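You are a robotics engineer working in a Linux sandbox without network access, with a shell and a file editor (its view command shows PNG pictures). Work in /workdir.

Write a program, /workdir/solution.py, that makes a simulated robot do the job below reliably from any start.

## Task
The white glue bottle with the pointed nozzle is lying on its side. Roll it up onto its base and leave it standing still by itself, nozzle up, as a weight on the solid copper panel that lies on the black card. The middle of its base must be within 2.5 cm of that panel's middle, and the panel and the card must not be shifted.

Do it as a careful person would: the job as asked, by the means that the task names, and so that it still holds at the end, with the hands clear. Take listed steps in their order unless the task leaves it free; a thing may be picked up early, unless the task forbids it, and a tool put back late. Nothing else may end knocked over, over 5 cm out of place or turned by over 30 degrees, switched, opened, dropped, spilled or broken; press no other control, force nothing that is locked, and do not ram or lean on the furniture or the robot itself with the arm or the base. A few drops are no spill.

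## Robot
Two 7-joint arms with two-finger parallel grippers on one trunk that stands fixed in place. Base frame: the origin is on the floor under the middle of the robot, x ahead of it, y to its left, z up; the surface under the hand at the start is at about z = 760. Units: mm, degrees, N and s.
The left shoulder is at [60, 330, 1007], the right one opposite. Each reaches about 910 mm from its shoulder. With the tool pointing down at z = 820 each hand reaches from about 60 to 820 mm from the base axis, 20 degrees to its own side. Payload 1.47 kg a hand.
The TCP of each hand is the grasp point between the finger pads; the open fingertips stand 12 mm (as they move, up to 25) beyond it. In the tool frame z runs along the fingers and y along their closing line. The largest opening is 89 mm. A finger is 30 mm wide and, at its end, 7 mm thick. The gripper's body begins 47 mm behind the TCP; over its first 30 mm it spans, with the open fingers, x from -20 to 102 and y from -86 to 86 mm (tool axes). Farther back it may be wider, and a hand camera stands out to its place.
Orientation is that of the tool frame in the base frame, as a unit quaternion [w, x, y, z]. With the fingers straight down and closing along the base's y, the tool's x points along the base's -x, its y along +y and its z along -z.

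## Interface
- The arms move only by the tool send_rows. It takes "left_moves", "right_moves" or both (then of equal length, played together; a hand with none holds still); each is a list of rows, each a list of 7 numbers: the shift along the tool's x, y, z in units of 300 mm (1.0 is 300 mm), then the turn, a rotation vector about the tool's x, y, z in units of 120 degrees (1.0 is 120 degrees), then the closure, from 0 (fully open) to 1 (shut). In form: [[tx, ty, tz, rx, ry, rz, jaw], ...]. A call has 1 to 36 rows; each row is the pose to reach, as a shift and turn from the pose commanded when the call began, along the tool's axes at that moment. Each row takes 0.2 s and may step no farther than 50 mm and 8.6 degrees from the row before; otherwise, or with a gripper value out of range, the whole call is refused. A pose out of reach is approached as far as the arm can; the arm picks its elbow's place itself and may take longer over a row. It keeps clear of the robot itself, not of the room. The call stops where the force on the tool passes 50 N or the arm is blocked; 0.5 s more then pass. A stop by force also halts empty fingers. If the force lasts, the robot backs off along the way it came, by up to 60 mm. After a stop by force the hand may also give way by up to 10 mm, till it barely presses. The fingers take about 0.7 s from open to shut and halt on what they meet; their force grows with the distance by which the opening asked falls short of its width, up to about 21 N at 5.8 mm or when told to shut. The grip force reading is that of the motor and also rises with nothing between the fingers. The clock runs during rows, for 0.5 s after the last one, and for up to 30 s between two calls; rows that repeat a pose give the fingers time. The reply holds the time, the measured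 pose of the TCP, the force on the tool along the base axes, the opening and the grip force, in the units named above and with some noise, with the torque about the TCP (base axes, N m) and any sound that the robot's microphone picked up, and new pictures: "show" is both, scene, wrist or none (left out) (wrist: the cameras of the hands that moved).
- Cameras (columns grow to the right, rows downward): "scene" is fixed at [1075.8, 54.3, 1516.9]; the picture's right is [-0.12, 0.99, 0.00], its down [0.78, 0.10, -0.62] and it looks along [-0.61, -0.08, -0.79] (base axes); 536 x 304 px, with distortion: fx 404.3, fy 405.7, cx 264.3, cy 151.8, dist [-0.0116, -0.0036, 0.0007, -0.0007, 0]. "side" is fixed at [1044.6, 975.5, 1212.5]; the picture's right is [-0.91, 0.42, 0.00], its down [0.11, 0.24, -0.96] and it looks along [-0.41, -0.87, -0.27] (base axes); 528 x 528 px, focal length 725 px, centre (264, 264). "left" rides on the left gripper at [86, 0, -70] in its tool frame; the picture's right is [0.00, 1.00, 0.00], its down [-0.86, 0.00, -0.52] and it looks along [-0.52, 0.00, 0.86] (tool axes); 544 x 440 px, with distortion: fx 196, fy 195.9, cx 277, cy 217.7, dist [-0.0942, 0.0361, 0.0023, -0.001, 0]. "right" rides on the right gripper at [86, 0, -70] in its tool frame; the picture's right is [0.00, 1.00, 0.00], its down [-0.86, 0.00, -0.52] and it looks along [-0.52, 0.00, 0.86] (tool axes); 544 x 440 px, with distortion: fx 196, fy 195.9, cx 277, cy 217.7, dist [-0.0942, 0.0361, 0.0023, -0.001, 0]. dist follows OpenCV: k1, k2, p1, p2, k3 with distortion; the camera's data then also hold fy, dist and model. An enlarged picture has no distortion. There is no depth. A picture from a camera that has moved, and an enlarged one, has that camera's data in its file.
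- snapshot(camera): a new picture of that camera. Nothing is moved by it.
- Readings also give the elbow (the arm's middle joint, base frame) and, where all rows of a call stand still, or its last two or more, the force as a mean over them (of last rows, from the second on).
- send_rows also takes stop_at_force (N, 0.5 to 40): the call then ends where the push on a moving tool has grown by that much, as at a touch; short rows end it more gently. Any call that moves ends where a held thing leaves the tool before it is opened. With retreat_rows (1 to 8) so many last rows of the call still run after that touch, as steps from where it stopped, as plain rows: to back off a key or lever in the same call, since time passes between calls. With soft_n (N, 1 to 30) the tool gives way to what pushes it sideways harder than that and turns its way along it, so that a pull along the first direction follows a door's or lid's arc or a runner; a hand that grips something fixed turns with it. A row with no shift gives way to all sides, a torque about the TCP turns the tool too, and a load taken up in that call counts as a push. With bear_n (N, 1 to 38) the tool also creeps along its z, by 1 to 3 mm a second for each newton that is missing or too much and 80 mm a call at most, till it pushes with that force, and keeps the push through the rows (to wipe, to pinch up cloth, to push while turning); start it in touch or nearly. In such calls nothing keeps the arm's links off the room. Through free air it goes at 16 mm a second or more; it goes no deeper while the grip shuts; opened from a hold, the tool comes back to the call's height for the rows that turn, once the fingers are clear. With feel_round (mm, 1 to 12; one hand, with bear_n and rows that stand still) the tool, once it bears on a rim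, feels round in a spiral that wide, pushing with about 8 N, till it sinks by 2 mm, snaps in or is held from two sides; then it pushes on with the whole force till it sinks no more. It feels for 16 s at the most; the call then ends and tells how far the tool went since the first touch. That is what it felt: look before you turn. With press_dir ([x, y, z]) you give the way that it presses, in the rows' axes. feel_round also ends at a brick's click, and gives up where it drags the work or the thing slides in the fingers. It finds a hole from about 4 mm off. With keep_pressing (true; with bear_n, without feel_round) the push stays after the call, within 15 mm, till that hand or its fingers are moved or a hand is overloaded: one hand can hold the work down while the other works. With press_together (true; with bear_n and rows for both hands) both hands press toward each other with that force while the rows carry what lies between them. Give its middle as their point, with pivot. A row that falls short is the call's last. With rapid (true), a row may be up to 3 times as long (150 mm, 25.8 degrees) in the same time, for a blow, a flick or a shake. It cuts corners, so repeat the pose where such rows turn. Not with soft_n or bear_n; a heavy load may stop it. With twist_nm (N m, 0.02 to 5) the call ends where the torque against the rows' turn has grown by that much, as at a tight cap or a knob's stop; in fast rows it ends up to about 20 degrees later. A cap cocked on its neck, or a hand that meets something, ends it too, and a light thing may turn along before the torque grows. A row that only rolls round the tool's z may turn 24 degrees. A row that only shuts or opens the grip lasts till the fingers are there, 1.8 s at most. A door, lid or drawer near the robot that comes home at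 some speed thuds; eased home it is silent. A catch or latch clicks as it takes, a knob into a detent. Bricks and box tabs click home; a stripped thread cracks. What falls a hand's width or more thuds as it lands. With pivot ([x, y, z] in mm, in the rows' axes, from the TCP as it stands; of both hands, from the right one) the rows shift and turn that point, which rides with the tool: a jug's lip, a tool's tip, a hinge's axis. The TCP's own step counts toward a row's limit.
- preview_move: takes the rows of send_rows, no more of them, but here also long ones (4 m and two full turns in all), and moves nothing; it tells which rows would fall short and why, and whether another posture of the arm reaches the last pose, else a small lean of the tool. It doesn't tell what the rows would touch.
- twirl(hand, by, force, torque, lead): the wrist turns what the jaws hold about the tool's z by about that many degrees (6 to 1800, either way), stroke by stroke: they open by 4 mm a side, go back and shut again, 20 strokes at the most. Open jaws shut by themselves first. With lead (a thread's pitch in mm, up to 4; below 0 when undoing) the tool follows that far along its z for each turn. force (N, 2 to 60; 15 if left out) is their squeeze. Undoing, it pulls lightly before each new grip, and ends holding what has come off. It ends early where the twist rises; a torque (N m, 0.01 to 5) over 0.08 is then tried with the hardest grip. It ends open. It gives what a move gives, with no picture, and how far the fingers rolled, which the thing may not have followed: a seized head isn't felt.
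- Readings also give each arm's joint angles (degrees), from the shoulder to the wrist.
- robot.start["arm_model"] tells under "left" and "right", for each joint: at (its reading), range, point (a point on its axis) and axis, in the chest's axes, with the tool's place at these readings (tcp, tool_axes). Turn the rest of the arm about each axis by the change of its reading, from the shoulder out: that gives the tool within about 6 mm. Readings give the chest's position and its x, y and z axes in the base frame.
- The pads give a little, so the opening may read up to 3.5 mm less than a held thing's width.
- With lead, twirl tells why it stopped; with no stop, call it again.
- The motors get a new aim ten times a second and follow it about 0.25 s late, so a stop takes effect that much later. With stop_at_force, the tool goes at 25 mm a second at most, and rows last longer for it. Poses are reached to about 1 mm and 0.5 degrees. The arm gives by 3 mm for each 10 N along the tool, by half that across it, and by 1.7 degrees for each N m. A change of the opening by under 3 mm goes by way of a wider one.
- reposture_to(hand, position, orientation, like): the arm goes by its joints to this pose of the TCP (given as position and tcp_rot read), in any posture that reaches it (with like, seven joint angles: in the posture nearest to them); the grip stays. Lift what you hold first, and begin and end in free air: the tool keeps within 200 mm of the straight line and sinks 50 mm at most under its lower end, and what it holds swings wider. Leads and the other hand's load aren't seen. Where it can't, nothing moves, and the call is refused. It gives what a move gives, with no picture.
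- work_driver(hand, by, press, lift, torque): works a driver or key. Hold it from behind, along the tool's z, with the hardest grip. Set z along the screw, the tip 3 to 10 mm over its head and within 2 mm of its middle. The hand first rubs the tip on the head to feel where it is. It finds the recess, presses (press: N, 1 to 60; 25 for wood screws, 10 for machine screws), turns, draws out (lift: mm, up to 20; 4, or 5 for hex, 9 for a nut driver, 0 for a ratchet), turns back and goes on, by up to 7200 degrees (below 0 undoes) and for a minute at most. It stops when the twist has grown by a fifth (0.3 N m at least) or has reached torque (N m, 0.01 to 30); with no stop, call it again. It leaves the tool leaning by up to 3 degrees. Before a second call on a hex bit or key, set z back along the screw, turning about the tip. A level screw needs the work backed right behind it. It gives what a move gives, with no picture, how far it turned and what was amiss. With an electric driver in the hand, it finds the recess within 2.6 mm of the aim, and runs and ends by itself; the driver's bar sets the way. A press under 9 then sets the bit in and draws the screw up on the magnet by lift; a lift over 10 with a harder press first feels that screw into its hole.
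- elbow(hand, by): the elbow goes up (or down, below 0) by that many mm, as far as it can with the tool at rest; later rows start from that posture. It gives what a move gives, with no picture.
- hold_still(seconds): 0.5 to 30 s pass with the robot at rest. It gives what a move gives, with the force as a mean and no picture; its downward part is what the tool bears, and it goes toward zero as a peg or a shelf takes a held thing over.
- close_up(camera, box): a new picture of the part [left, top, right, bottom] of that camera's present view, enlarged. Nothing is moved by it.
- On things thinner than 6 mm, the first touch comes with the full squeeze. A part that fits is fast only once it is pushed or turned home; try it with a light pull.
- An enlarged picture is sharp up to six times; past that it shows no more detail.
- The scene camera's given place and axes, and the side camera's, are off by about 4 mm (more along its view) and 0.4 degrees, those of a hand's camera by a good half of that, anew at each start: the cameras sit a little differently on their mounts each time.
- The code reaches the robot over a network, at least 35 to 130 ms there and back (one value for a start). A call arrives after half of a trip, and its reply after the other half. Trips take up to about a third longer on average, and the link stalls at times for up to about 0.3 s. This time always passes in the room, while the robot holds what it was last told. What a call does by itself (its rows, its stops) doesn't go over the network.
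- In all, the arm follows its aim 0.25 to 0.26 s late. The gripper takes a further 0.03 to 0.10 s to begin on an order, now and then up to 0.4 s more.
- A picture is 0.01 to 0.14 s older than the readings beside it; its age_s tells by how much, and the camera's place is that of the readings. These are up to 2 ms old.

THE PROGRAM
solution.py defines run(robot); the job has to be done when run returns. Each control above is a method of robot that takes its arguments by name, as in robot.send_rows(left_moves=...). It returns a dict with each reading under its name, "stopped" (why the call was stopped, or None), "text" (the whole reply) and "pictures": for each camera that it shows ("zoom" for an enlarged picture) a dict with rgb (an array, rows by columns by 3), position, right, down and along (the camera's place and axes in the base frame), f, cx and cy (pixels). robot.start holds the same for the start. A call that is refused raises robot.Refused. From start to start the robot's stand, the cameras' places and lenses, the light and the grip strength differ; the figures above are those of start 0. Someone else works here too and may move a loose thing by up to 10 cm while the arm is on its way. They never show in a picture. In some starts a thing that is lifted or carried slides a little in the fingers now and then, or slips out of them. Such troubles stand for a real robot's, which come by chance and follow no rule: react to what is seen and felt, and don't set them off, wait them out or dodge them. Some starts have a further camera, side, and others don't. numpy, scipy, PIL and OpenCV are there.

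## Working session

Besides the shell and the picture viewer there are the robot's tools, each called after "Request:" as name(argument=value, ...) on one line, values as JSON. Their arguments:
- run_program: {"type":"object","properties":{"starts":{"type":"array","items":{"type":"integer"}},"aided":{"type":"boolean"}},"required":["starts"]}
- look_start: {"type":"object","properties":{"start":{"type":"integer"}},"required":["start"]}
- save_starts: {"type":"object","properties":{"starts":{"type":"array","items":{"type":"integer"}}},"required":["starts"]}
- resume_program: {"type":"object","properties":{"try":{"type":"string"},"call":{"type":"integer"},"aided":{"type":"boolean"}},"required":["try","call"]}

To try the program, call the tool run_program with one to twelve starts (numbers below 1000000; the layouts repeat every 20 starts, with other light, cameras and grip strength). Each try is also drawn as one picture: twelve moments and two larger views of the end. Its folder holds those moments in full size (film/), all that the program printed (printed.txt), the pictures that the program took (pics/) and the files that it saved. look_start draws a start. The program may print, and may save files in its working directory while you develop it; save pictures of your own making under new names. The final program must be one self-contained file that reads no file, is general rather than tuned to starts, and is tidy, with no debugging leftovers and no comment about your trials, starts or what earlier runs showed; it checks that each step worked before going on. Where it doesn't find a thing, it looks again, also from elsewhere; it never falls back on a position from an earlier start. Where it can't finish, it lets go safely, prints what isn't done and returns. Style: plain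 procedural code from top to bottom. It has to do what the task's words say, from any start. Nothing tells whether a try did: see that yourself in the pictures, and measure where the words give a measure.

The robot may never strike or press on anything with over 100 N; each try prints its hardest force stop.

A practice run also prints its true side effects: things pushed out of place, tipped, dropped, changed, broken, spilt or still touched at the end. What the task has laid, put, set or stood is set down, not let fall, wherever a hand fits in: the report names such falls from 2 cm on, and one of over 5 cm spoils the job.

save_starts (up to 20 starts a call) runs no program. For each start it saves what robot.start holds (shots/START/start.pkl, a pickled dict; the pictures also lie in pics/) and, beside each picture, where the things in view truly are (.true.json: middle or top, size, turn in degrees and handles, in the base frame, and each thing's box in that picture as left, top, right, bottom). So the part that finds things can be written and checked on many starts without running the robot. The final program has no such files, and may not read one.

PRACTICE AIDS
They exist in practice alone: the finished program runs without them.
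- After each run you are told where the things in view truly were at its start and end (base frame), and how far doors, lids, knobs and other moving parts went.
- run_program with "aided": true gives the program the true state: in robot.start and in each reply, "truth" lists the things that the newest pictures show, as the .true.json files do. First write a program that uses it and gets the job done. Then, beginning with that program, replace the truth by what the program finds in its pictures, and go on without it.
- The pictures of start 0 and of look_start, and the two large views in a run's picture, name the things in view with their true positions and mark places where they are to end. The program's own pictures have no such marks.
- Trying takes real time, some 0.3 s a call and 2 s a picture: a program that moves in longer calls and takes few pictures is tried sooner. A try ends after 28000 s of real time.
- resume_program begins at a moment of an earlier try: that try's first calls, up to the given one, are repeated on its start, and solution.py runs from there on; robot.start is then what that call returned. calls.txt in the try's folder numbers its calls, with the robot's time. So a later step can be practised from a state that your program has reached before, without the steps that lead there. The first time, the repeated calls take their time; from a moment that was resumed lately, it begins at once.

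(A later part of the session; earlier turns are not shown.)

```bash
cd /workdir; wc -l dev/main.py; cat dev/main.py | head -520
```

```text
709 dev/main.py
"""Roll the glue bottle up onto its base and stand it on the copper panel.

The lying bottle is drawn to a bare spot where the hand has room to turn, rolled up over the edge of its base,
gripped anew and set on the panel. A new look comes before every step and decides which step is due.

Units are mm and degrees, in the base frame. A hand's pose is [x, y, z, yaw, lean]: the fingers close level and
across the yaw, and lean from straight down toward it. The bottle's pose is a 4 x 4 frame with its origin in the
middle of the base, x across the wide side and z toward the nozzle.
"""
import cv2
import numpy as np
from scipy.spatial import cKDTree
from scipy.spatial.transform import Rotation

DESK = 760.0
CRUISE = DESK + 175         # the hand travels here, clear of the standing bottle
CARRY = DESK + 19           # height of the bottle's base on its way to the panel
SKIM = 2.5                  # gap under the bottle while it is drawn or rolled
BACK = 75                   # drawn back this far, the fingers are clear of the bottle
MOST_LEAN = 48              # any more would bring the hand's camera down on the desk
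CARD_RADIUS = 105           # this near the panel's middle, the bottle's base may be over the card
GOOD_ENOUGH = 15
ALLOWED = 25
ROUNDS = 45
PARKED_JOINTS = [-20, -15, 0, 115, 0, 80, -150]

# The bottle's skin, as rings: height, half width, half thickness, squareness.
RINGS = np.array([
    [0, 19.5, 13.2, 2.6], [2, 21.6, 15, 2.6], [6, 22, 16.2, 2.6], [14, 21.2, 15.7, 2.6], [24, 19.9, 14.9, 2.6],
    [34, 19.3, 14.3, 2.6], [44, 19.2, 14.3, 2.6], [56, 19.6, 14.9, 2.6], [68, 20.7, 15.5, 2.6], [81.5, 20.6, 16, 2.6],
    [84, 18.2, 13.3, 2.4], [86.5, 8.5, 8.5, 2], [97.5, 8.5, 8.5, 2], [102, 4.2, 4.2, 2], [114, 1, 1, 2]])
# The print on its label, as bars: lower edge, upper edge, half width, darkness.
BARS = [(56.5, 65.5, 15.2, 1.1), (59, 62.2, 10.2, 0.55), (48, 52, 10.3, 0.45), (40.8, 45.3, 8.3, 0.45),
        (35.3, 36.9, 6, 0.22), (32.2, 33.8, 10.3, 0.22), (22.5, 25.5, 5.7, 0.42)]
# The ways it can rest: tilt, spin about its axis, height of its middle, headings that look different.
RESTS = [(90, 90, 16, range(0, 360, 15)), (90, 0, 22, range(0, 360, 15)), (0, 90, 50, range(0, 180, 30))]
MIDDLE = np.array([0.0, 0.0, 50.0])
PIXELS_PER_MM = 2
COARSE, MEDIUM, FINE = 3.0, 1.5, 0.8


# Geometry

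def unit(vector):
    return vector / np.linalg.norm(vector)


def cos(angle):
    return np.cos(np.radians(angle))


def sin(angle):
    return np.sin(np.radians(angle))


def heading_of(vector):
    return np.degrees(np.arctan2(vector[1], vector[0]))


def nearest_turn(angle, wanted):
    return wanted + (angle - wanted + 180) % 360 - 180


def frame_of(rotation, origin):
    frame = np.eye(4)
    frame[:3, :3], frame[:3, 3] = rotation.as_matrix(), origin
    return frame


def placed(frame, points):
    return points @ frame[:3, :3].T + frame[:3, 3]


def tool_frame(pose):
    return frame_of(Rotation.from_euler('ZY', [pose[3], 180 - pose[4]], degrees=True), pose[:3])


def raised(pose, height):
    return pose + [0, 0, height, 0, 0]


def backed(pose, distance):
    return np.append(placed(tool_frame(pose), np.array([0, 0, -distance])), pose[3:])


def holding(point, place, yaw, lean):
    """The hand's pose that puts a point of the tool frame at place."""
    return np.append(place - placed(tool_frame([0, 0, 0, yaw, lean]), point), [yaw, lean])


def is_standing(bottle):
    return bottle[2, 2] > 0.7


def half_height(lying):
    return 22 * abs(lying[2, 0]) + 16 * abs(lying[2, 1])


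# Pictures

def project(camera, points):
    ray = points - camera['position']
    depth = np.maximum(ray @ camera['along'], 1.0)
    x, y = ray @ camera['right'] / depth, ray @ camera['down'] / depth
    if 'dist' in camera:
        k1, k2, p1, p2, k3 = camera['dist']
        r = np.minimum(x * x + y * y, 4.0)
        gain = 1 + r * (k1 + r * (k2 + r * k3))
        x, y = x * gain + 2 * p1 * x * y + p2 * (r + 2 * x * x), y * gain + 2 * p2 * x * y + p1 * (r + 2 * y * y)
    return np.stack([camera['cx'] + camera['f'] * x, camera['cy'] + camera.get('fy', camera['f']) * y], -1)


def sample(image, pixels):
    return cv2.remap(image, pixels.astype(np.float32), None, cv2.INTER_LINEAR, borderMode=cv2.BORDER_REPLICATE)


def blur(image, sigma):
    return cv2.GaussianBlur(image, (0, 0), sigma)


def disc(size):
    return cv2.getStructuringElement(cv2.MORPH_ELLIPSE, (size, size))


def colours_at(picture, points):
    """The colours at a grid of points, and which of them lie within the picture."""
    pixels = project(picture, points)
    inside = ((pixels >= 0) & (pixels < picture['rgb'].shape[1::-1])).all(-1)
    return sample(picture['rgb'].astype(np.float32), pixels), inside


def plan_view(picture, height):
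    """The picture laid on a level plane, 2 mm to a cell: the places, their colours and which are well in view."""
    x, y = np.mgrid[200:1000:2, -700:700:2]
    places = np.dstack([x, y, np.full(x.shape, height)])
    rgb, inside = colours_at(picture, places)
    rays = places - picture['position']
    return places, rgb, inside & (-rays[..., 2] > 0.25 * np.linalg.norm(rays, axis=-1))


def view_toward(picture, point):
    """The picture redrawn as seen straight toward point, at a fixed scale, as maps of edges, ink and whiteness."""
    along = unit(point - picture['position'])
    right = unit(np.cross(picture['down'], along))
    down = np.cross(along, right)
    steps = np.arange(-105, 105.1, 1 / PIXELS_PER_MM)
    rgb, inside = colours_at(picture, point + steps[None, :, None] * right + steps[:, None, None] * down)
    rgb = blur(rgb, 0.7)
    plain = cv2.morphologyEx(rgb, cv2.MORPH_CLOSE, disc(5))
    red, green, blue = cv2.split(blur(np.log(plain + 20), 1.0))
    gy, gx = np.gradient(np.dstack([(red + green + blue) / 3, 2 * (red - green), 2 * (blue - green)]), axis=(0, 1))
    strength = inside / ((gx * gx + gy * gy).sum(2) + 0.012 ** 2)
    ink = 1 - (rgb[..., 0] + 5) / (cv2.morphologyEx(rgb[..., 0], cv2.MORPH_CLOSE, disc(25)) + 5)
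    least, most = plain.min(2), plain.max(2) + 1
    white = inside * np.interp(least / most, [0.5, 0.7], [0, 1]) * np.interp(most, [30, 60], [0, 1])
    maps = np.dstack([(gx * gx - gy * gy).sum(2) * strength, (2 * gx * gy).sum(2) * strength, ink, white])
    return dict(position=picture['position'], right=right, down=down, along=along, cx=len(steps) // 2,
                cy=len(steps) // 2, f=PIXELS_PER_MM * np.linalg.norm(point - picture['position']),
                maps={sigma: blur(np.float32(maps), 0.8 * sigma * PIXELS_PER_MM) for sigma in (COARSE, MEDIUM, FINE)})


# Finding the bottle

def skin_points():
    angle = np.linspace(0, 360, 40, endpoint=False)
    height, wide, thick, power = RINGS.T[:, :, None]
    radius = (abs(cos(angle)) ** power + abs(sin(angle)) ** power) ** (-1 / power)
    return np.stack([wide * radius * cos(angle), thick * radius * sin(angle), height + 0 * angle], -1)


def label_points(sigma):
    """Points of the label, and the pattern of its ink there when blurred by sigma."""
    x, z = np.meshgrid(np.arange(-17, 17.1, 0.25), np.arange(19, 70.1, 0.25))
    ink = np.zeros(x.shape)
    for low, high, half, darkness in BARS:
        ink[(z >= low) & (z <= high) & (abs(x) <= half)] = darkness
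    wide, thick, power = (np.interp(z, RINGS[:, 0], RINGS[:, column]) for column in (1, 2, 3))
    points = np.dstack([x, thick * (1 - (abs(x) / wide) ** power) ** (1 / power), z])
    step = int(2 + 4 * sigma)
    ink = blur(ink, 4 * sigma)[::step, 3::step].ravel()
    return points[::step, 3::step].reshape(-1, 3), unit(ink - ink.mean())


SKIN = skin_points()
LABEL = {sigma: label_points(sigma) for sigma in (COARSE, MEDIUM, FINE)}


def outline(view, bottle, count):
    """Points of the bottle's outline in this view, in its own frame, and the doubled direction across it at each."""
    points = placed(bottle, SKIN)
    pixels = project(view, points)
    corner = pixels.min((0, 1)) - 2
    drawn = np.int32(np.rint(np.minimum(pixels - corner, 600) * 2))
    mask = np.zeros(drawn.max((0, 1))[::-1] + 4, np.uint8)
    for ring in range(len(drawn) - 1):
        cv2.fillConvexPoly(mask, cv2.convexHull(drawn[ring:ring + 2].reshape(-1, 2)), 1)
    rim = max(cv2.findContours(mask, cv2.RETR_EXTERNAL, cv2.CHAIN_APPROX_NONE)[0], key=len)[:, 0] / 2 + corner
    chosen = np.linspace(0, len(rim), count, endpoint=False).astype(int)
    dx, dy = (np.roll(rim, -6, 0) - np.roll(rim, 6, 0))[chosen].T
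    angle = 2 * np.arctan2(dx, -dy)
    nearest = cKDTree(pixels.reshape(-1, 2)).query(rim[chosen])[1]
    depth = (points.reshape(-1, 3)[nearest] - view['position']) @ view['along']
    x, y = ((rim[chosen] - [view['cx'], view['cy']]) / view['f']).T
    seen = view['position'] + depth[:, None] * (view['along'] + np.outer(x, view['right']) + np.outer(y, view['down']))
    return placed(np.linalg.inv(bottle), seen), np.stack([np.cos(angle), np.sin(angle)], -1)


def merits(view, bottle, poses, sigma):
    """How well poses close to bottle agree with the view: up to 1 for a white shape, up to 2 with the label too."""
    count = 60 if sigma == COARSE else 120
    rim, across = outline(view, bottle, count)
    label, pattern = LABEL[sigma]
    facing = np.copysign(1, (view['position'] - bottle[:3, 3]) @ bottle[:3, 1])
    points = np.vstack([rim, label * [facing, facing, 1], MIDDLE + 0.7 * (rim[::3] - MIDDLE)])
    seen = sample(view['maps'][sigma], project(view, points @ poses[:, :3, :3].mT + poses[:, None, :3, 3]))
    shape = (seen[:, :count, :2] * across).sum(2).mean(1)
    white = np.minimum(seen[:, count + len(label):, 3].mean(1) / 0.8, 1)
    ink = seen[:, count:count + len(label), 2]
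    printed = ink @ pattern / np.sqrt(len(label) * (ink.var(1) + 0.04 ** 2))
    return shape * white * (1 + 2 * np.maximum(printed - 0.5, 0))


def nudged(bottle, axes, changes):
    """The bottle shifted along, and turned about, these axes through its middle: one pose for each change."""
    poses = np.tile(bottle, (len(changes), 1, 1))
    poses[:, :3, :3] = Rotation.from_rotvec(changes[:, 3:] @ axes.T, degrees=True).as_matrix() @ bottle[:3, :3]
    poses[:, :3, 3] = placed(bottle, MIDDLE) + changes[:, :3] @ axes.T - poses[:, :3, :3] @ MIDDLE
    return poses


def refine(view, bottle, axes, spread):
    """The best merit and pose near bottle, found by drawing changes of that spread and narrowing in on the best."""
    random = np.random.default_rng(0)
    mean, root = np.zeros((1, 6)), np.eye(6)
    for sigma in [COARSE] * 3 + [MEDIUM] * 4 + [FINE] * 5:
        tries = mean + random.standard_normal((200, 6)) @ root.T
        scores = merits(view, nudged(bottle, axes, mean * spread)[0], nudged(bottle, axes, tries * spread), sigma)
        best = tries[np.argsort(0.004 * (tries ** 2).sum(1) - scores)[:20]]
        root = np.linalg.cholesky(0.75 * (best - mean).T @ (best - mean) / len(best) + 0.15 * root @ root.T)
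        mean = best.mean(0, keepdims=True)
    poses = nudged(bottle, axes, mean * spread)
    return merits(view, poses[0], poses, FINE)[0], poses[0]


def white_spots(picture):
    """Places of pale patches about as wide as the bottle, the clearest first."""
    places, rgb, seen = plan_view(picture, DESK + 25)
    pale = np.log(cv2.morphologyEx(rgb.min(2), cv2.MORPH_CLOSE, disc(7)) + 20)
    pale = cv2.morphologyEx(pale, cv2.MORPH_OPEN, disc(9))
    patch = blur(cv2.morphologyEx(pale, cv2.MORPH_TOPHAT, disc(37)), 6) * seen
    peaks = (patch == cv2.dilate(patch, disc(31))) & (patch > 0.05)
    return list(places[peaks][np.argsort(-patch[peaks]), :2])


def fit_at(picture, spot):
    """The best merit and pose of a resting bottle whose middle is near spot."""
    view = view_toward(picture, np.append(spot, DESK + 25))
    shifts = np.pad(np.mgrid[-30:31:5, -30:31:5].reshape(2, -1).T, ((0, 0), (0, 4)))
    guesses = []
    for tilt, spin, height, headings in RESTS:
        for heading in headings:
            rotation = Rotation.from_euler('ZYZ', [heading, tilt, spin], degrees=True)
            bottle = frame_of(rotation, np.append(spot, DESK + height) - rotation.apply(MIDDLE))
            poses = nudged(bottle, np.eye(3), shifts)
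            scores = merits(view, bottle, poses, COARSE)
            guesses.append((scores.max(), poses[scores.argmax()]))
    guesses.sort(key=lambda guess: -guess[0])
    fits = [refine(view, bottle, np.eye(3), [5, 5, 4, 0, 0, 20 if is_standing(bottle) else 8])
            for merit, bottle in guesses[:4] if merit > 0.3]
    return max(fits, key=lambda fit: fit[0], default=(0, None))


def find_bottle(picture, near):
    """The bottle's pose in this picture, or None. With near, only that neighbourhood is searched."""
    spots = white_spots(picture)
    if near is not None:
        spots = [near] + [spot for spot in spots if np.linalg.norm(spot - near) < 170]
    best, found = 0.62, None
    for spot in spots[:24]:
        merit, bottle = fit_at(picture, spot)
        if merit > best and abs(placed(bottle, SKIN)[..., 2].min() - DESK) < 22:
            best, found = merit, bottle
        if best > 1.1:
            break
    return found


# Finding the panel and a bare spot

def find_panel(picture, near):
    """The middle of the copper sheet that has black card all round it, or None."""
    places, rgb, seen = plan_view(picture, DESK)
    red, green, blue = cv2.split(rgb)
    warm = seen & (red > 1.25 * blue + 12) & (red > 42) & (red > 0.45 * cv2.dilate(red, disc(5)))
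    warm = cv2.morphologyEx(np.uint8(warm), cv2.MORPH_OPEN, disc(3))
    black = np.float32(seen & (cv2.erode(rgb.max(2), disc(5)) < 58))
    panels = []
    for contour in cv2.findContours(warm, cv2.RETR_LIST, cv2.CHAIN_APPROX_SIMPLE)[0]:
        centre, size, angle = cv2.minAreaRect(contour)
        if min(size) < 25 or max(size) > 90 or cv2.contourArea(contour) < 0.45 * size[0] * size[1]:
            continue
        corners = cv2.boxPoints((centre, (size[0] + 5, size[1] + 5), angle))
        border = sample(black, np.linspace(corners, np.roll(corners, 1, 0), 15))
        colour = np.median(rgb[contour[:, 0, 1], contour[:, 0, 0]], axis=0)
        if border.mean() > 0.65 and colour[0] > 1.25 * colour[1] and colour[1] > 1.05 * colour[2]:
            panels.append(places[0, 0, :2] + 2 * np.array(centre[::-1]))
    return min(panels, key=lambda panel: 0 if near is None else np.linalg.norm(panel - near), default=None)


def clutter(picture, spot):
    """How far the colours round spot differ from an even surface."""
    x, y = np.mgrid[-80:81:2, -90:91:2]
    rgb, inside = colours_at(picture, np.dstack([spot[0] + x, spot[1] + y, np.full(x.shape, DESK)]))
    tone = np.log(blur(rgb, 2) + 20)[inside]
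    return abs(tone - np.median(tone, axis=0)).max() + 1 - inside.mean() if inside.any() else np.inf


# Moving a hand

def new_arm(robot, hand):
    side = 1 if hand == 'left' else -1
    arm = dict(robot=robot, hand=hand, side=side, shoulder=np.array([60.0, 330.0 * side]), jaw=0.0,
               camera_error=0.0, stage=None)
    note(arm, robot.start, 0)
    return arm


def note(arm, reply, yaw):
    """Keep the hand's readings; its yaw is counted in the turn nearest to the one given."""
    hand = arm['hand']
    frame = frame_of(Rotation.from_quat(np.roll(reply[hand + '_tcp_rot'], -1)), reply[hand + '_position'])
    yaw = nearest_turn(heading_of(frame[:, 1]) - 90, yaw)
    lean = np.degrees(np.arctan2(frame[:2, 2] @ [cos(yaw), sin(yaw)], -frame[2, 2]))
    arm.update(frame=frame, pose=np.append(frame[:3, 3], [yaw, lean]), width=reply[hand + '_width'])


def easy_yaw(arm, place):
    """The yaw that keeps the wrist away from its limits at this place."""
    return heading_of(place[:2] - arm['shoulder']) + 30 * arm['side']


def wrist_yaw(arm, place, heading):
    """The heading, counted in the turn that the wrist can make at this place."""
    return nearest_turn(heading, easy_yaw(arm, place) + 115 * arm['side'])


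def path(start, goals, step, turn):
    poses = []
    for goal in goals:
        count = max(np.linalg.norm((goal - start)[:3]) / step, np.linalg.norm((goal - start)[3:]) / turn, 1)
        poses += list(np.linspace(start, goal, int(np.ceil(count)) + 1)[1:])
        start = goal
    return poses


def moves_for(arm, poses):
    rows = []
    for pose in poses:
        change = np.linalg.inv(arm['frame']) @ tool_frame(pose)
        turn = Rotation.from_matrix(change[:3, :3]).as_rotvec(degrees=True)
        rows.append(np.concatenate([change[:3, 3] / 300, turn / 120, [arm['jaw']]]).tolist())
    return {arm['hand'] + '_moves': rows}


def move(arm, goals, step=30, **options):
    """Go through the goals, by that many mm a row. True if nothing stopped the hand."""
    poses = path(arm['pose'], goals, step, 6)
    for first in range(0, len(poses), 28):
        rows = poses[first:first + 28]
        reply = arm['robot'].send_rows(**moves_for(arm, rows), **options)
        note(arm, reply, rows[-1][3])
        if reply['stopped']:
            return False
    return True


def set_jaw(arm, jaw):
    arm['jaw'] = jaw
    move(arm, [arm['pose']])


def route(arm, goal):
    """The goals on the way to goal: by way of the cruising height, unless it is close by."""
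    start = arm['pose']
    if np.linalg.norm((goal - start)[:3]) < 45 and abs(goal - start)[3:].max() < 25:
        return [goal]
    return [np.array([x, y, max(z, CRUISE), yaw, np.clip(lean, -20, 20)]) for x, y, z, yaw, lean in (start, goal)] + [goal]


def in_reach(arm, hover, goals):
    poses = path(arm['pose'], route(arm, hover) + goals, 200, 40)
    try:
        return 'every row is in reach' in arm['robot'].preview_move(**moves_for(arm, poses))['text']
    except arm['robot'].Refused:
        return False


def parked_pose(arm):
    place = np.array([330, 430 * arm['side'], 1050])
    return np.append(place, [easy_yaw(arm, place), 0])


def park(arm):
    move(arm, route(arm, parked_pose(arm)))


def take_posture(arm):
    """Park the arm in the posture that all later moves build on."""
    pose = parked_pose(arm)
    orientation = np.roll(Rotation.from_matrix(tool_frame(pose)[:3, :3]).as_quat(), 1)
    try:
        note(arm, arm['robot'].reposture_to(hand=arm['hand'], position=pose[:3].tolist(),
                                            orientation=orientation.tolist(), like=PARKED_JOINTS), pose[3])
    except arm['robot'].Refused:
        park(arm)


# Looking

def hand_picture(arm):
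    picture = arm['robot'].snapshot(camera=arm['hand'])['pictures'][arm['hand']]
    return {**picture, 'position': picture['position'] + arm['camera_error'] * picture['along']}


def picture_from_above(arm, spot):
    ray = spot - arm['shoulder']
    place = arm['shoulder'] + unit(ray) * np.clip(np.linalg.norm(ray), 380, 680)
    move(arm, route(arm, np.append(place, [CRUISE, easy_yaw(arm, place), 20])))
    return hand_picture(arm)


def pictures_of(arm, near):
    """New pictures, each with the place to search in it: first of near, if given, then of all the desk."""
    if near is not None:
        yield picture_from_above(arm, near), near
        park(arm)
    for camera in 'scene', 'side':
        if camera in arm['robot'].start['pictures']:
            yield arm['robot'].snapshot(camera=camera)['pictures'][camera], None
    for x, y in (420, 200), (650, 330), (700, 100), (620, -130), (420, -100):
        yield picture_from_above(arm, np.array([x, y * arm['side']])), None


def look_for(arm, finder, near=None):
    for picture, place in pictures_of(arm, near):
        found = finder(picture, place)
        if found is not None:
            return found
    return None


def look_again(arm, near):
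    """The bottle's pose, seen from where the hand is or else from elsewhere."""
    bottle = find_bottle(hand_picture(arm), near) if np.linalg.norm(arm['pose'][:2] - near) < 150 else None
    return look_for(arm, find_bottle, near) if bottle is None else bottle


def choose_stage(arm):
    """A bare spot at which this hand can roll the bottle up."""
    spots = [arm['shoulder'] + reach * np.array([cos(angle), -arm['side'] * sin(angle)])
             for angle in (26, 38, 14, 2) for reach in (480, 445)]
    picture = picture_from_above(arm, spots[0])
    return min(spots, key=lambda spot: max(clutter(picture, spot), 0.4))


# Holding the bottle

def has_bottle(arm):
    return arm['jaw'] == 1 and 24 < arm['width'] < 47


def see_held(arm, held, tilt):
    """The bottle's pose in the tool frame, looked for near held with that spread of tilt; None if it is gone."""
    if not has_bottle(arm):
        return None
    expected = arm['frame'] @ held
    shaded = hand_picture(arm)
    view = view_toward({**shaded, 'rgb': 3.0 * shaded['rgb']}, placed(expected, MIDDLE))
    axes = Rotation.from_euler('z', arm['pose'][3], degrees=True).as_matrix()
    merit, bottle = refine(view, expected, axes, [5, 2, 10, 0, tilt, 0])
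    return np.linalg.inv(arm['frame']) @ bottle if merit > 0.35 else None


def close_on(arm, bottle):
    """Shut the fingers on the resting bottle. Gives its pose in the tool frame, or None if they missed it."""
    set_jaw(arm, 1)
    return see_held(arm, np.linalg.inv(arm['frame']) @ bottle, 0)


def follow(arm, held):
    """The same held, unless the bottle has slid in the fingers: then its new pose there, or None if it is gone."""
    seen = see_held(arm, held, 10)
    if seen is not None and np.linalg.norm(seen[:3, 3] - held[:3, 3]) < 4.5 and seen[:3, 2] @ held[:3, 2] > cos(6):
        return held
    return seen


def upright_lean(held):
    return np.degrees(np.arctan2(-held[0, 2], -held[2, 2]))


def fingertip_drop(lean, beyond):
    """How far below the TCP the fingers end, when their tips stand that far beyond it."""
    return beyond * cos(lean) + 15 * abs(sin(lean))


def straddle(arm, bottle, grip):
    """Lower the open fingers round the lying bottle and feel the surface. Gives its height, or None if amiss."""
    if not (move(arm, [raised(grip, 40)]) and move(arm, [grip], stop_at_force=4)):
        return None
    if move(arm, [raised(grip, -32)], step=1.5, stop_at_force=3):
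        return None
    level = arm['pose'][2] - fingertip_drop(grip[4], 12)
    error = level + half_height(bottle) - bottle[2, 3]
    if abs(error) > 15:
        return None
    along = arm['frame'][:3, :3] @ [-0.52, 0, 0.86]
    if along[2] < -0.85:
        arm['camera_error'] += error / along[2]
        bottle[:3, 3] += error / along[2] * along
```

```bash
cd /workdir; cat dev/hook.py; cat dev/dig.py; ls runs | tail -20
```

```text
# ---- development logging
import sys as _sys, time as _time
_G = globals(); _S = {'truth': None, 't': 0}
np.set_printoptions(precision=1, suppress=True, linewidth=200)
def _true(name):
    for t in _S['truth'] or []:
        if t['name'] == name: return t
def _tb():
    t = _true('craft glue bottle')
    return '' if t is None else 'TRUE %s yaw %s tilt %s foot %s' % (t['centre'], t['yaw'] + 90, t['tilt'], t['foot_top_z'][0])
def _pose(B):
    return None if B is None else '%s hd %.0f tilt %.0f spin %.1f' % (placed(B, np.array([0, 0, 57.])), heading_of(B[:, 2] if B[2, 2] < .7 else -B[:, 1]), np.degrees(np.arccos(min(1, B[2, 2]))), B[2, 0])
class _R:
    def __init__(s, r): s.r = r; s.start = r.start; s.Refused = r.Refused; _S['truth'] = r.start.get('truth')
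    def __getattr__(s, n):
        f = getattr(s.r, n)
        def g(**k):
            r = f(**k)
            if n == 'snapshot' and 'truth' in r: _S['truth'] = r['truth']
            if 'time_s' in r: _S['t'] = r['time_s']
            if n == 'preview_move' and 'every row' not in r['text']: print('   preview', r['text'][:150].replace('\n', ' '), file=_LOG)
            if n in ('send_rows', 'reposture_to'):
                h = k.get('hand') or ('left' if 'left_moves' in k else 'right')
                print('   %s %s t=%s' % (n[:4], h[0], r['time_s']), r[h + '_position'], 'w', r[h + '_width'], 'F', r[h + '_wrist_force'], 'J', np.round(r[h + '_joint angles']).astype(int), (r['stopped'] or '')[:100], 'REACH' if 'reach' in r['text'] else '', file=_LOG)
            return r
        return g
def _wrap(name, show, loud=False):
    f = _G[name]
    def g(*a, **k):
        t = _time.time(); r = f(*a, **k)
        line = '%s t=%s (%.1fs) %s' % (name, _S['t'], _time.time() - t, show(r, *a))
        print(line, file=_LOG); _LOG.flush()
        return r
    _G[name] = g
_refine = refine
def refine(*a):
    r = _refine(*a); _S['m'] = max(r[0], _S.get('m', 0)); return r
def _m():
    m = _S.get('m', 0); _S['m'] = 0; return 'merit %.2f' % m
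_wrap('find_bottle', lambda r, *a: '%s %s %s' % (_pose(r), _m(), _tb()))
_wrap('find_panel', lambda r, *a: '%s %s' % (r, (_true('copper spacer panel') or {}).get('centre', '')))
_wrap('see_held', lambda r, arm, held, tilt: '%s %s %s' % (None if r is None else '%s d=%s up %.0f' % (_pose(arm['frame'] @ r), r[:3, 3] - held[:3, 3], upright_lean(r)), _m(), _tb()))
_wrap('straddle', lambda r, arm, *a: '%s cam %.1f' % (r, arm['camera_error']))
_wrap('clutter', lambda r, p, s: '%s %.2f' % (s, r))
for _n in ('draw_near', 'roll_up', 'carry', 'put_down', 'choose_stage'): _wrap(_n, lambda r, *a: r)
_run = run
def run(robot):
    _G['_LOG'] = open('log.txt', 'w')
    if 'prepare' in _G: robot = prepare(_R(robot))
    _run(_R(robot)); _LOG.flush()
import sys,re,glob,numpy as np
# digest of the logs: main steps, slides, stops
for f in sorted(glob.glob(f'/workdir/runs/{sys.argv[1]}*/log.txt')):
    print('==',f.split('/')[-2]);ms=[];first=None;j4=0
    for l in open(f):
        l=l.rstrip()
        if l.startswith('see_held'):
            m=re.search(r'd=\[(.*?)\]',l);mer=float(re.search(r'merit (\S+)',l)[1]);ms.append(mer)
            if m is None or np.linalg.norm(np.array(m[1].split(),float))>4.5:print('  ',l[:170])
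        elif l.startswith('   '):
            if 'REACH' in l or 'preview' in l or ('stopped' in l and 'as much as was asked' not in l):print('  ',l[:190])
        elif l.startswith('find_bottle'):
            t=re.search(r'TRUE (\[.*?\])',l)
            if len(sys.argv)>2 or 'None' in l or float(re.search(r'merit (\S+)',l)[1])<1.15:print('  ',l[:150])
        elif l.startswith(('draw_near','roll_up','carry')):print('  ',l.split(' (')[0],end='' if len(sys.argv)<3 else '\n')
        elif l.startswith('straddle') and ('None' in l):print('  ',l)
        elif l.startswith('find_panel') and 'None' in l:print('  ',l)
    print('  min held merit',min(ms) if ms else None)
002_start0
003_start0
003_start1
003_start16
003_start19
003_start2
003_start3
004_start0
004_start16
004_start3
005_start1
006_start0
006_start2
006_start3
006_start4
006_start5
006_start6
006_start7
006_start8
```

```bash
cd /workdir; sed -n 520,720p dev/main.py
```

```text
        bottle[:3, 3] += error / along[2] * along
    move(arm, [raised(grip, level + fingertip_drop(grip[4], 24) + 3 - grip[2])])
    return level


def put_down(arm):
    """Lower what the fingers hold till it rests, let go and draw back. Gives the place where the fingers were."""
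    if has_bottle(arm):
        move(arm, [raised(arm['pose'], -56)], step=1, stop_at_force=2)
        set_jaw(arm, 0.4)
    place = arm['pose'][:2]
    set_jaw(arm, 0)
    move(arm, [backed(arm['pose'], BACK)], step=20)
    return place


# The three steps

def draw_goals(arm, grip, bottle, stage):
    """The hand's way to the stage: a little straight on, then turning the bottle to the heading that rolling needs."""
    heading = heading_of(bottle[:, 2])
    yaw = wrist_yaw(arm, stage, grip[3] + easy_yaw(arm, stage) - heading)
    straight = grip[:2] + (stage - grip[:2]) * 0.2
    return [np.append(straight, grip[2:]), np.append(stage, [grip[2], yaw, grip[4]])]


def draw_near(arm, bottle, grip, stage):
    """Draw the lying bottle to the stage, skimming the surface, and a little higher where it catches."""
    if straddle(arm, bottle, grip) is None:
        return
    set_jaw(arm, 1)
    for lift in SKIM, 6, 6:
        if not has_bottle(arm):
            return
        move(arm, [raised(arm['pose'], lift)])
        goals = draw_goals(arm, raised(grip, arm['pose'][2] - grip[2]), bottle, stage)
        if move(arm, goals if lift == SKIM else goals[1:], stop_at_force=6):
            return


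def rolling(point, place, yaw, first, last):
    return [holding(point, place, yaw, lean) for lean in np.linspace(first, last, 7)]


def roll_up(arm, bottle, grip, stage):
    """Roll the bottle up over the edge of its base; lay it back if it turns too far in the fingers for that."""
    level = straddle(arm, bottle, grip)
    held = None if level is None else close_on(arm, bottle)
    edge = -half_height(bottle) * bottle[2, :3]
    gap = SKIM
    for _ in range(10):
        if held is None:
            return
        upright, lean = upright_lean(held), arm['pose'][4]
        turn = (min(upright, MOST_LEAN) if upright < MOST_LEAN + 8 else upright - 90) - lean
        if abs(turn) < 1.5:
            return
        point = placed(held, edge)
        place = np.append(placed(arm['frame'], point)[:2], level + gap)
        if not move(arm, rolling(point, place, grip[3], lean, lean + np.clip(turn, -32, 32)), stop_at_force=4):
            gap += 2
        held = follow(arm, held)


def stations(arm, start, yaw, panel):
    """Places and yaws on the way to the panel, close together wherever a sagging bottle could drag the card."""
    start, end = np.append(start, yaw), np.append(panel, easy_yaw(arm, panel))
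    whole = left = np.linalg.norm((end - start)[:2])
    way = [start]
    while left > 0:
        left = max(left - np.clip(left - CARD_RADIUS, 6, 40), 0)
        way.append(end + (start - end) * left / whole)
    return way


def carry(arm, bottle, grip, panel):
    """Take the standing bottle to the panel's middle, low, and see after every short move that it has not slid."""
    if not (move(arm, [backed(grip, BACK)]) and move(arm, [grip], stop_at_force=3)):
        return
    held = close_on(arm, bottle)
    if held is None:
        return
    way = stations(arm, placed(arm['frame'], held[:3, 3])[:2], grip[3], panel)
    index, height = 0, CARRY
    for _ in range(2 * len(way)):
        x, y, yaw = way[index]
        lean = min(upright_lean(held), MOST_LEAN)
        free = move(arm, [holding(held[:3, 3], np.array([x, y, height]), yaw, lean)], stop_at_force=3)
        before, held = held, follow(arm, held)
        if held is None or np.linalg.inv(held)[2, 3] > 85 or not 15 < upright_lean(held) < MOST_LEAN + 6:
            return
        if index == len(way) - 1 and free:
            return
        if held is before and free:
            index += 1
        elif held is before:
            height += 4


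# Choosing the step

def lying_grip(arm, bottle, lean, flipped):
    """A grip on the lying bottle's waist, with the fingers leaning toward the nozzle, or the base if below 0."""
    x, y, z = placed(bottle, np.array([0, 0, 43 - 15 * sin(lean) / cos(lean)]))
    yaw = wrist_yaw(arm, np.array([x, y]), heading_of(bottle[:, 2]) + 180 * flipped)
    level = max(z - half_height(bottle), DESK)
    return np.array([x, y, level + fingertip_drop(lean, 24) + 3, yaw, -lean if flipped else lean])


def plan_lying(arm, bottle, stage):
    """The step, the pose to look from and the grip for a lying bottle, or None if it is out of this hand's reach."""
    grip = lying_grip(arm, bottle, -45, False)
    if np.linalg.norm(placed(bottle, MIDDLE)[:2] - stage) < 45:
        edge = bottle[:3, 3] - [0, 0, half_height(bottle)]
        goals = rolling(placed(np.linalg.inv(tool_frame(grip)), edge), edge, grip[3], -45, 45)
        if in_reach(arm, raised(grip, 40), [raised(grip, -15)] + goals):
            return roll_up, raised(grip, 40), grip
    for lean, flipped in [(lean, False) for lean in (10, 20, 25, 0, -20)] + [(lean, True) for lean in (10, 25, 40, -15)]:
        grip = lying_grip(arm, bottle, lean, flipped)
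        if in_reach(arm, raised(grip, 40), [raised(grip, -15)] + draw_goals(arm, grip, bottle, stage)):
            return draw_near, raised(grip, 40), grip
    return None


def plan_standing(arm, bottle, panel):
    """The same for a standing bottle. A grip that faces one of its wide sides is liked best."""
    base = np.append(bottle[:2, 3], max(bottle[2, 3], DESK))
    point = placed(np.linalg.inv(tool_frame([0, 0, 0, 0, 40])), np.array([7, 0, -55]))
    end = holding(point, np.append(panel, CARRY), easy_yaw(arm, panel), 40)
    choices = [(wrist_yaw(arm, base, heading_of(bottle[:, 1]) + turn), turn % 180) for turn in (0, 90, 180, 270)]
    for yaw, _ in sorted(choices, key=lambda choice: abs(choice[0] - easy_yaw(arm, base)) + choice[1] / 2):
        grip = holding(point, base, yaw, 40)
        if in_reach(arm, backed(grip, BACK), [grip, end, raised(end, -20)]):
            return carry, backed(grip, BACK), grip
    return None


def do_job(arms):
    """Look, take the step that is due, and look again. Gives what is not done, or None. arms[0] is the one at work."""
    panel = look_for(arms[0], find_panel)
    if panel is None:
        return 'the copper panel was not found'
    bottle = look_for(arms[0], find_bottle)
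    if bottle is not None and bottle[1, 3] * arms[0]['side'] < 0:
        park(arms[0])
        arms.reverse()
    panel_is_fresh = False
    for _ in range(ROUNDS):
        if bottle is None:
            return 'the glue bottle was not found'
        arm, near = arms[0], placed(bottle, MIDDLE)[:2]
        if is_standing(bottle):
            if not panel_is_fresh:
                panel, panel_is_fresh = look_for(arm, find_panel, panel), True
            if panel is None:
                return 'the copper panel was not found again'
            if np.linalg.norm(near - panel) < GOOD_ENOUGH:
                return None
            goal, plan = panel, plan_standing(arm, bottle, panel)
        else:
            if arm['stage'] is None:
                arm['stage'] = choose_stage(arm)
            goal, plan = arm['stage'], plan_lying(arm, bottle, arm['stage'])
        if plan is None:
            park(arm)
            take_posture(arm)
            arms.reverse()
        else:
            step, hover, grip = plan
            if abs(hover - arm['pose']).max() > 8:
                move(arm, route(arm, hover))
            else:
                step(arm, bottle, grip, goal)
                near, panel_is_fresh = put_down(arm), False
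        bottle = look_again(arms[0], near)
    return 'the bottle could not be stood on the middle of the panel'


def run(robot):
    arms = [new_arm(robot, 'right'), new_arm(robot, 'left')]
    for arm in arms[::-1]:
        take_posture(arm)
    try:
        problem = do_job(arms)
    except robot.Refused as refusal:
        problem = f'the robot refused a move ({refusal})'
    if arms[0]['jaw'] > 0:
        put_down(arms[0])
    park(arms[0])
    print(f'Not done: {problem}.' if problem else 'The glue bottle stands on the copper panel.')
```

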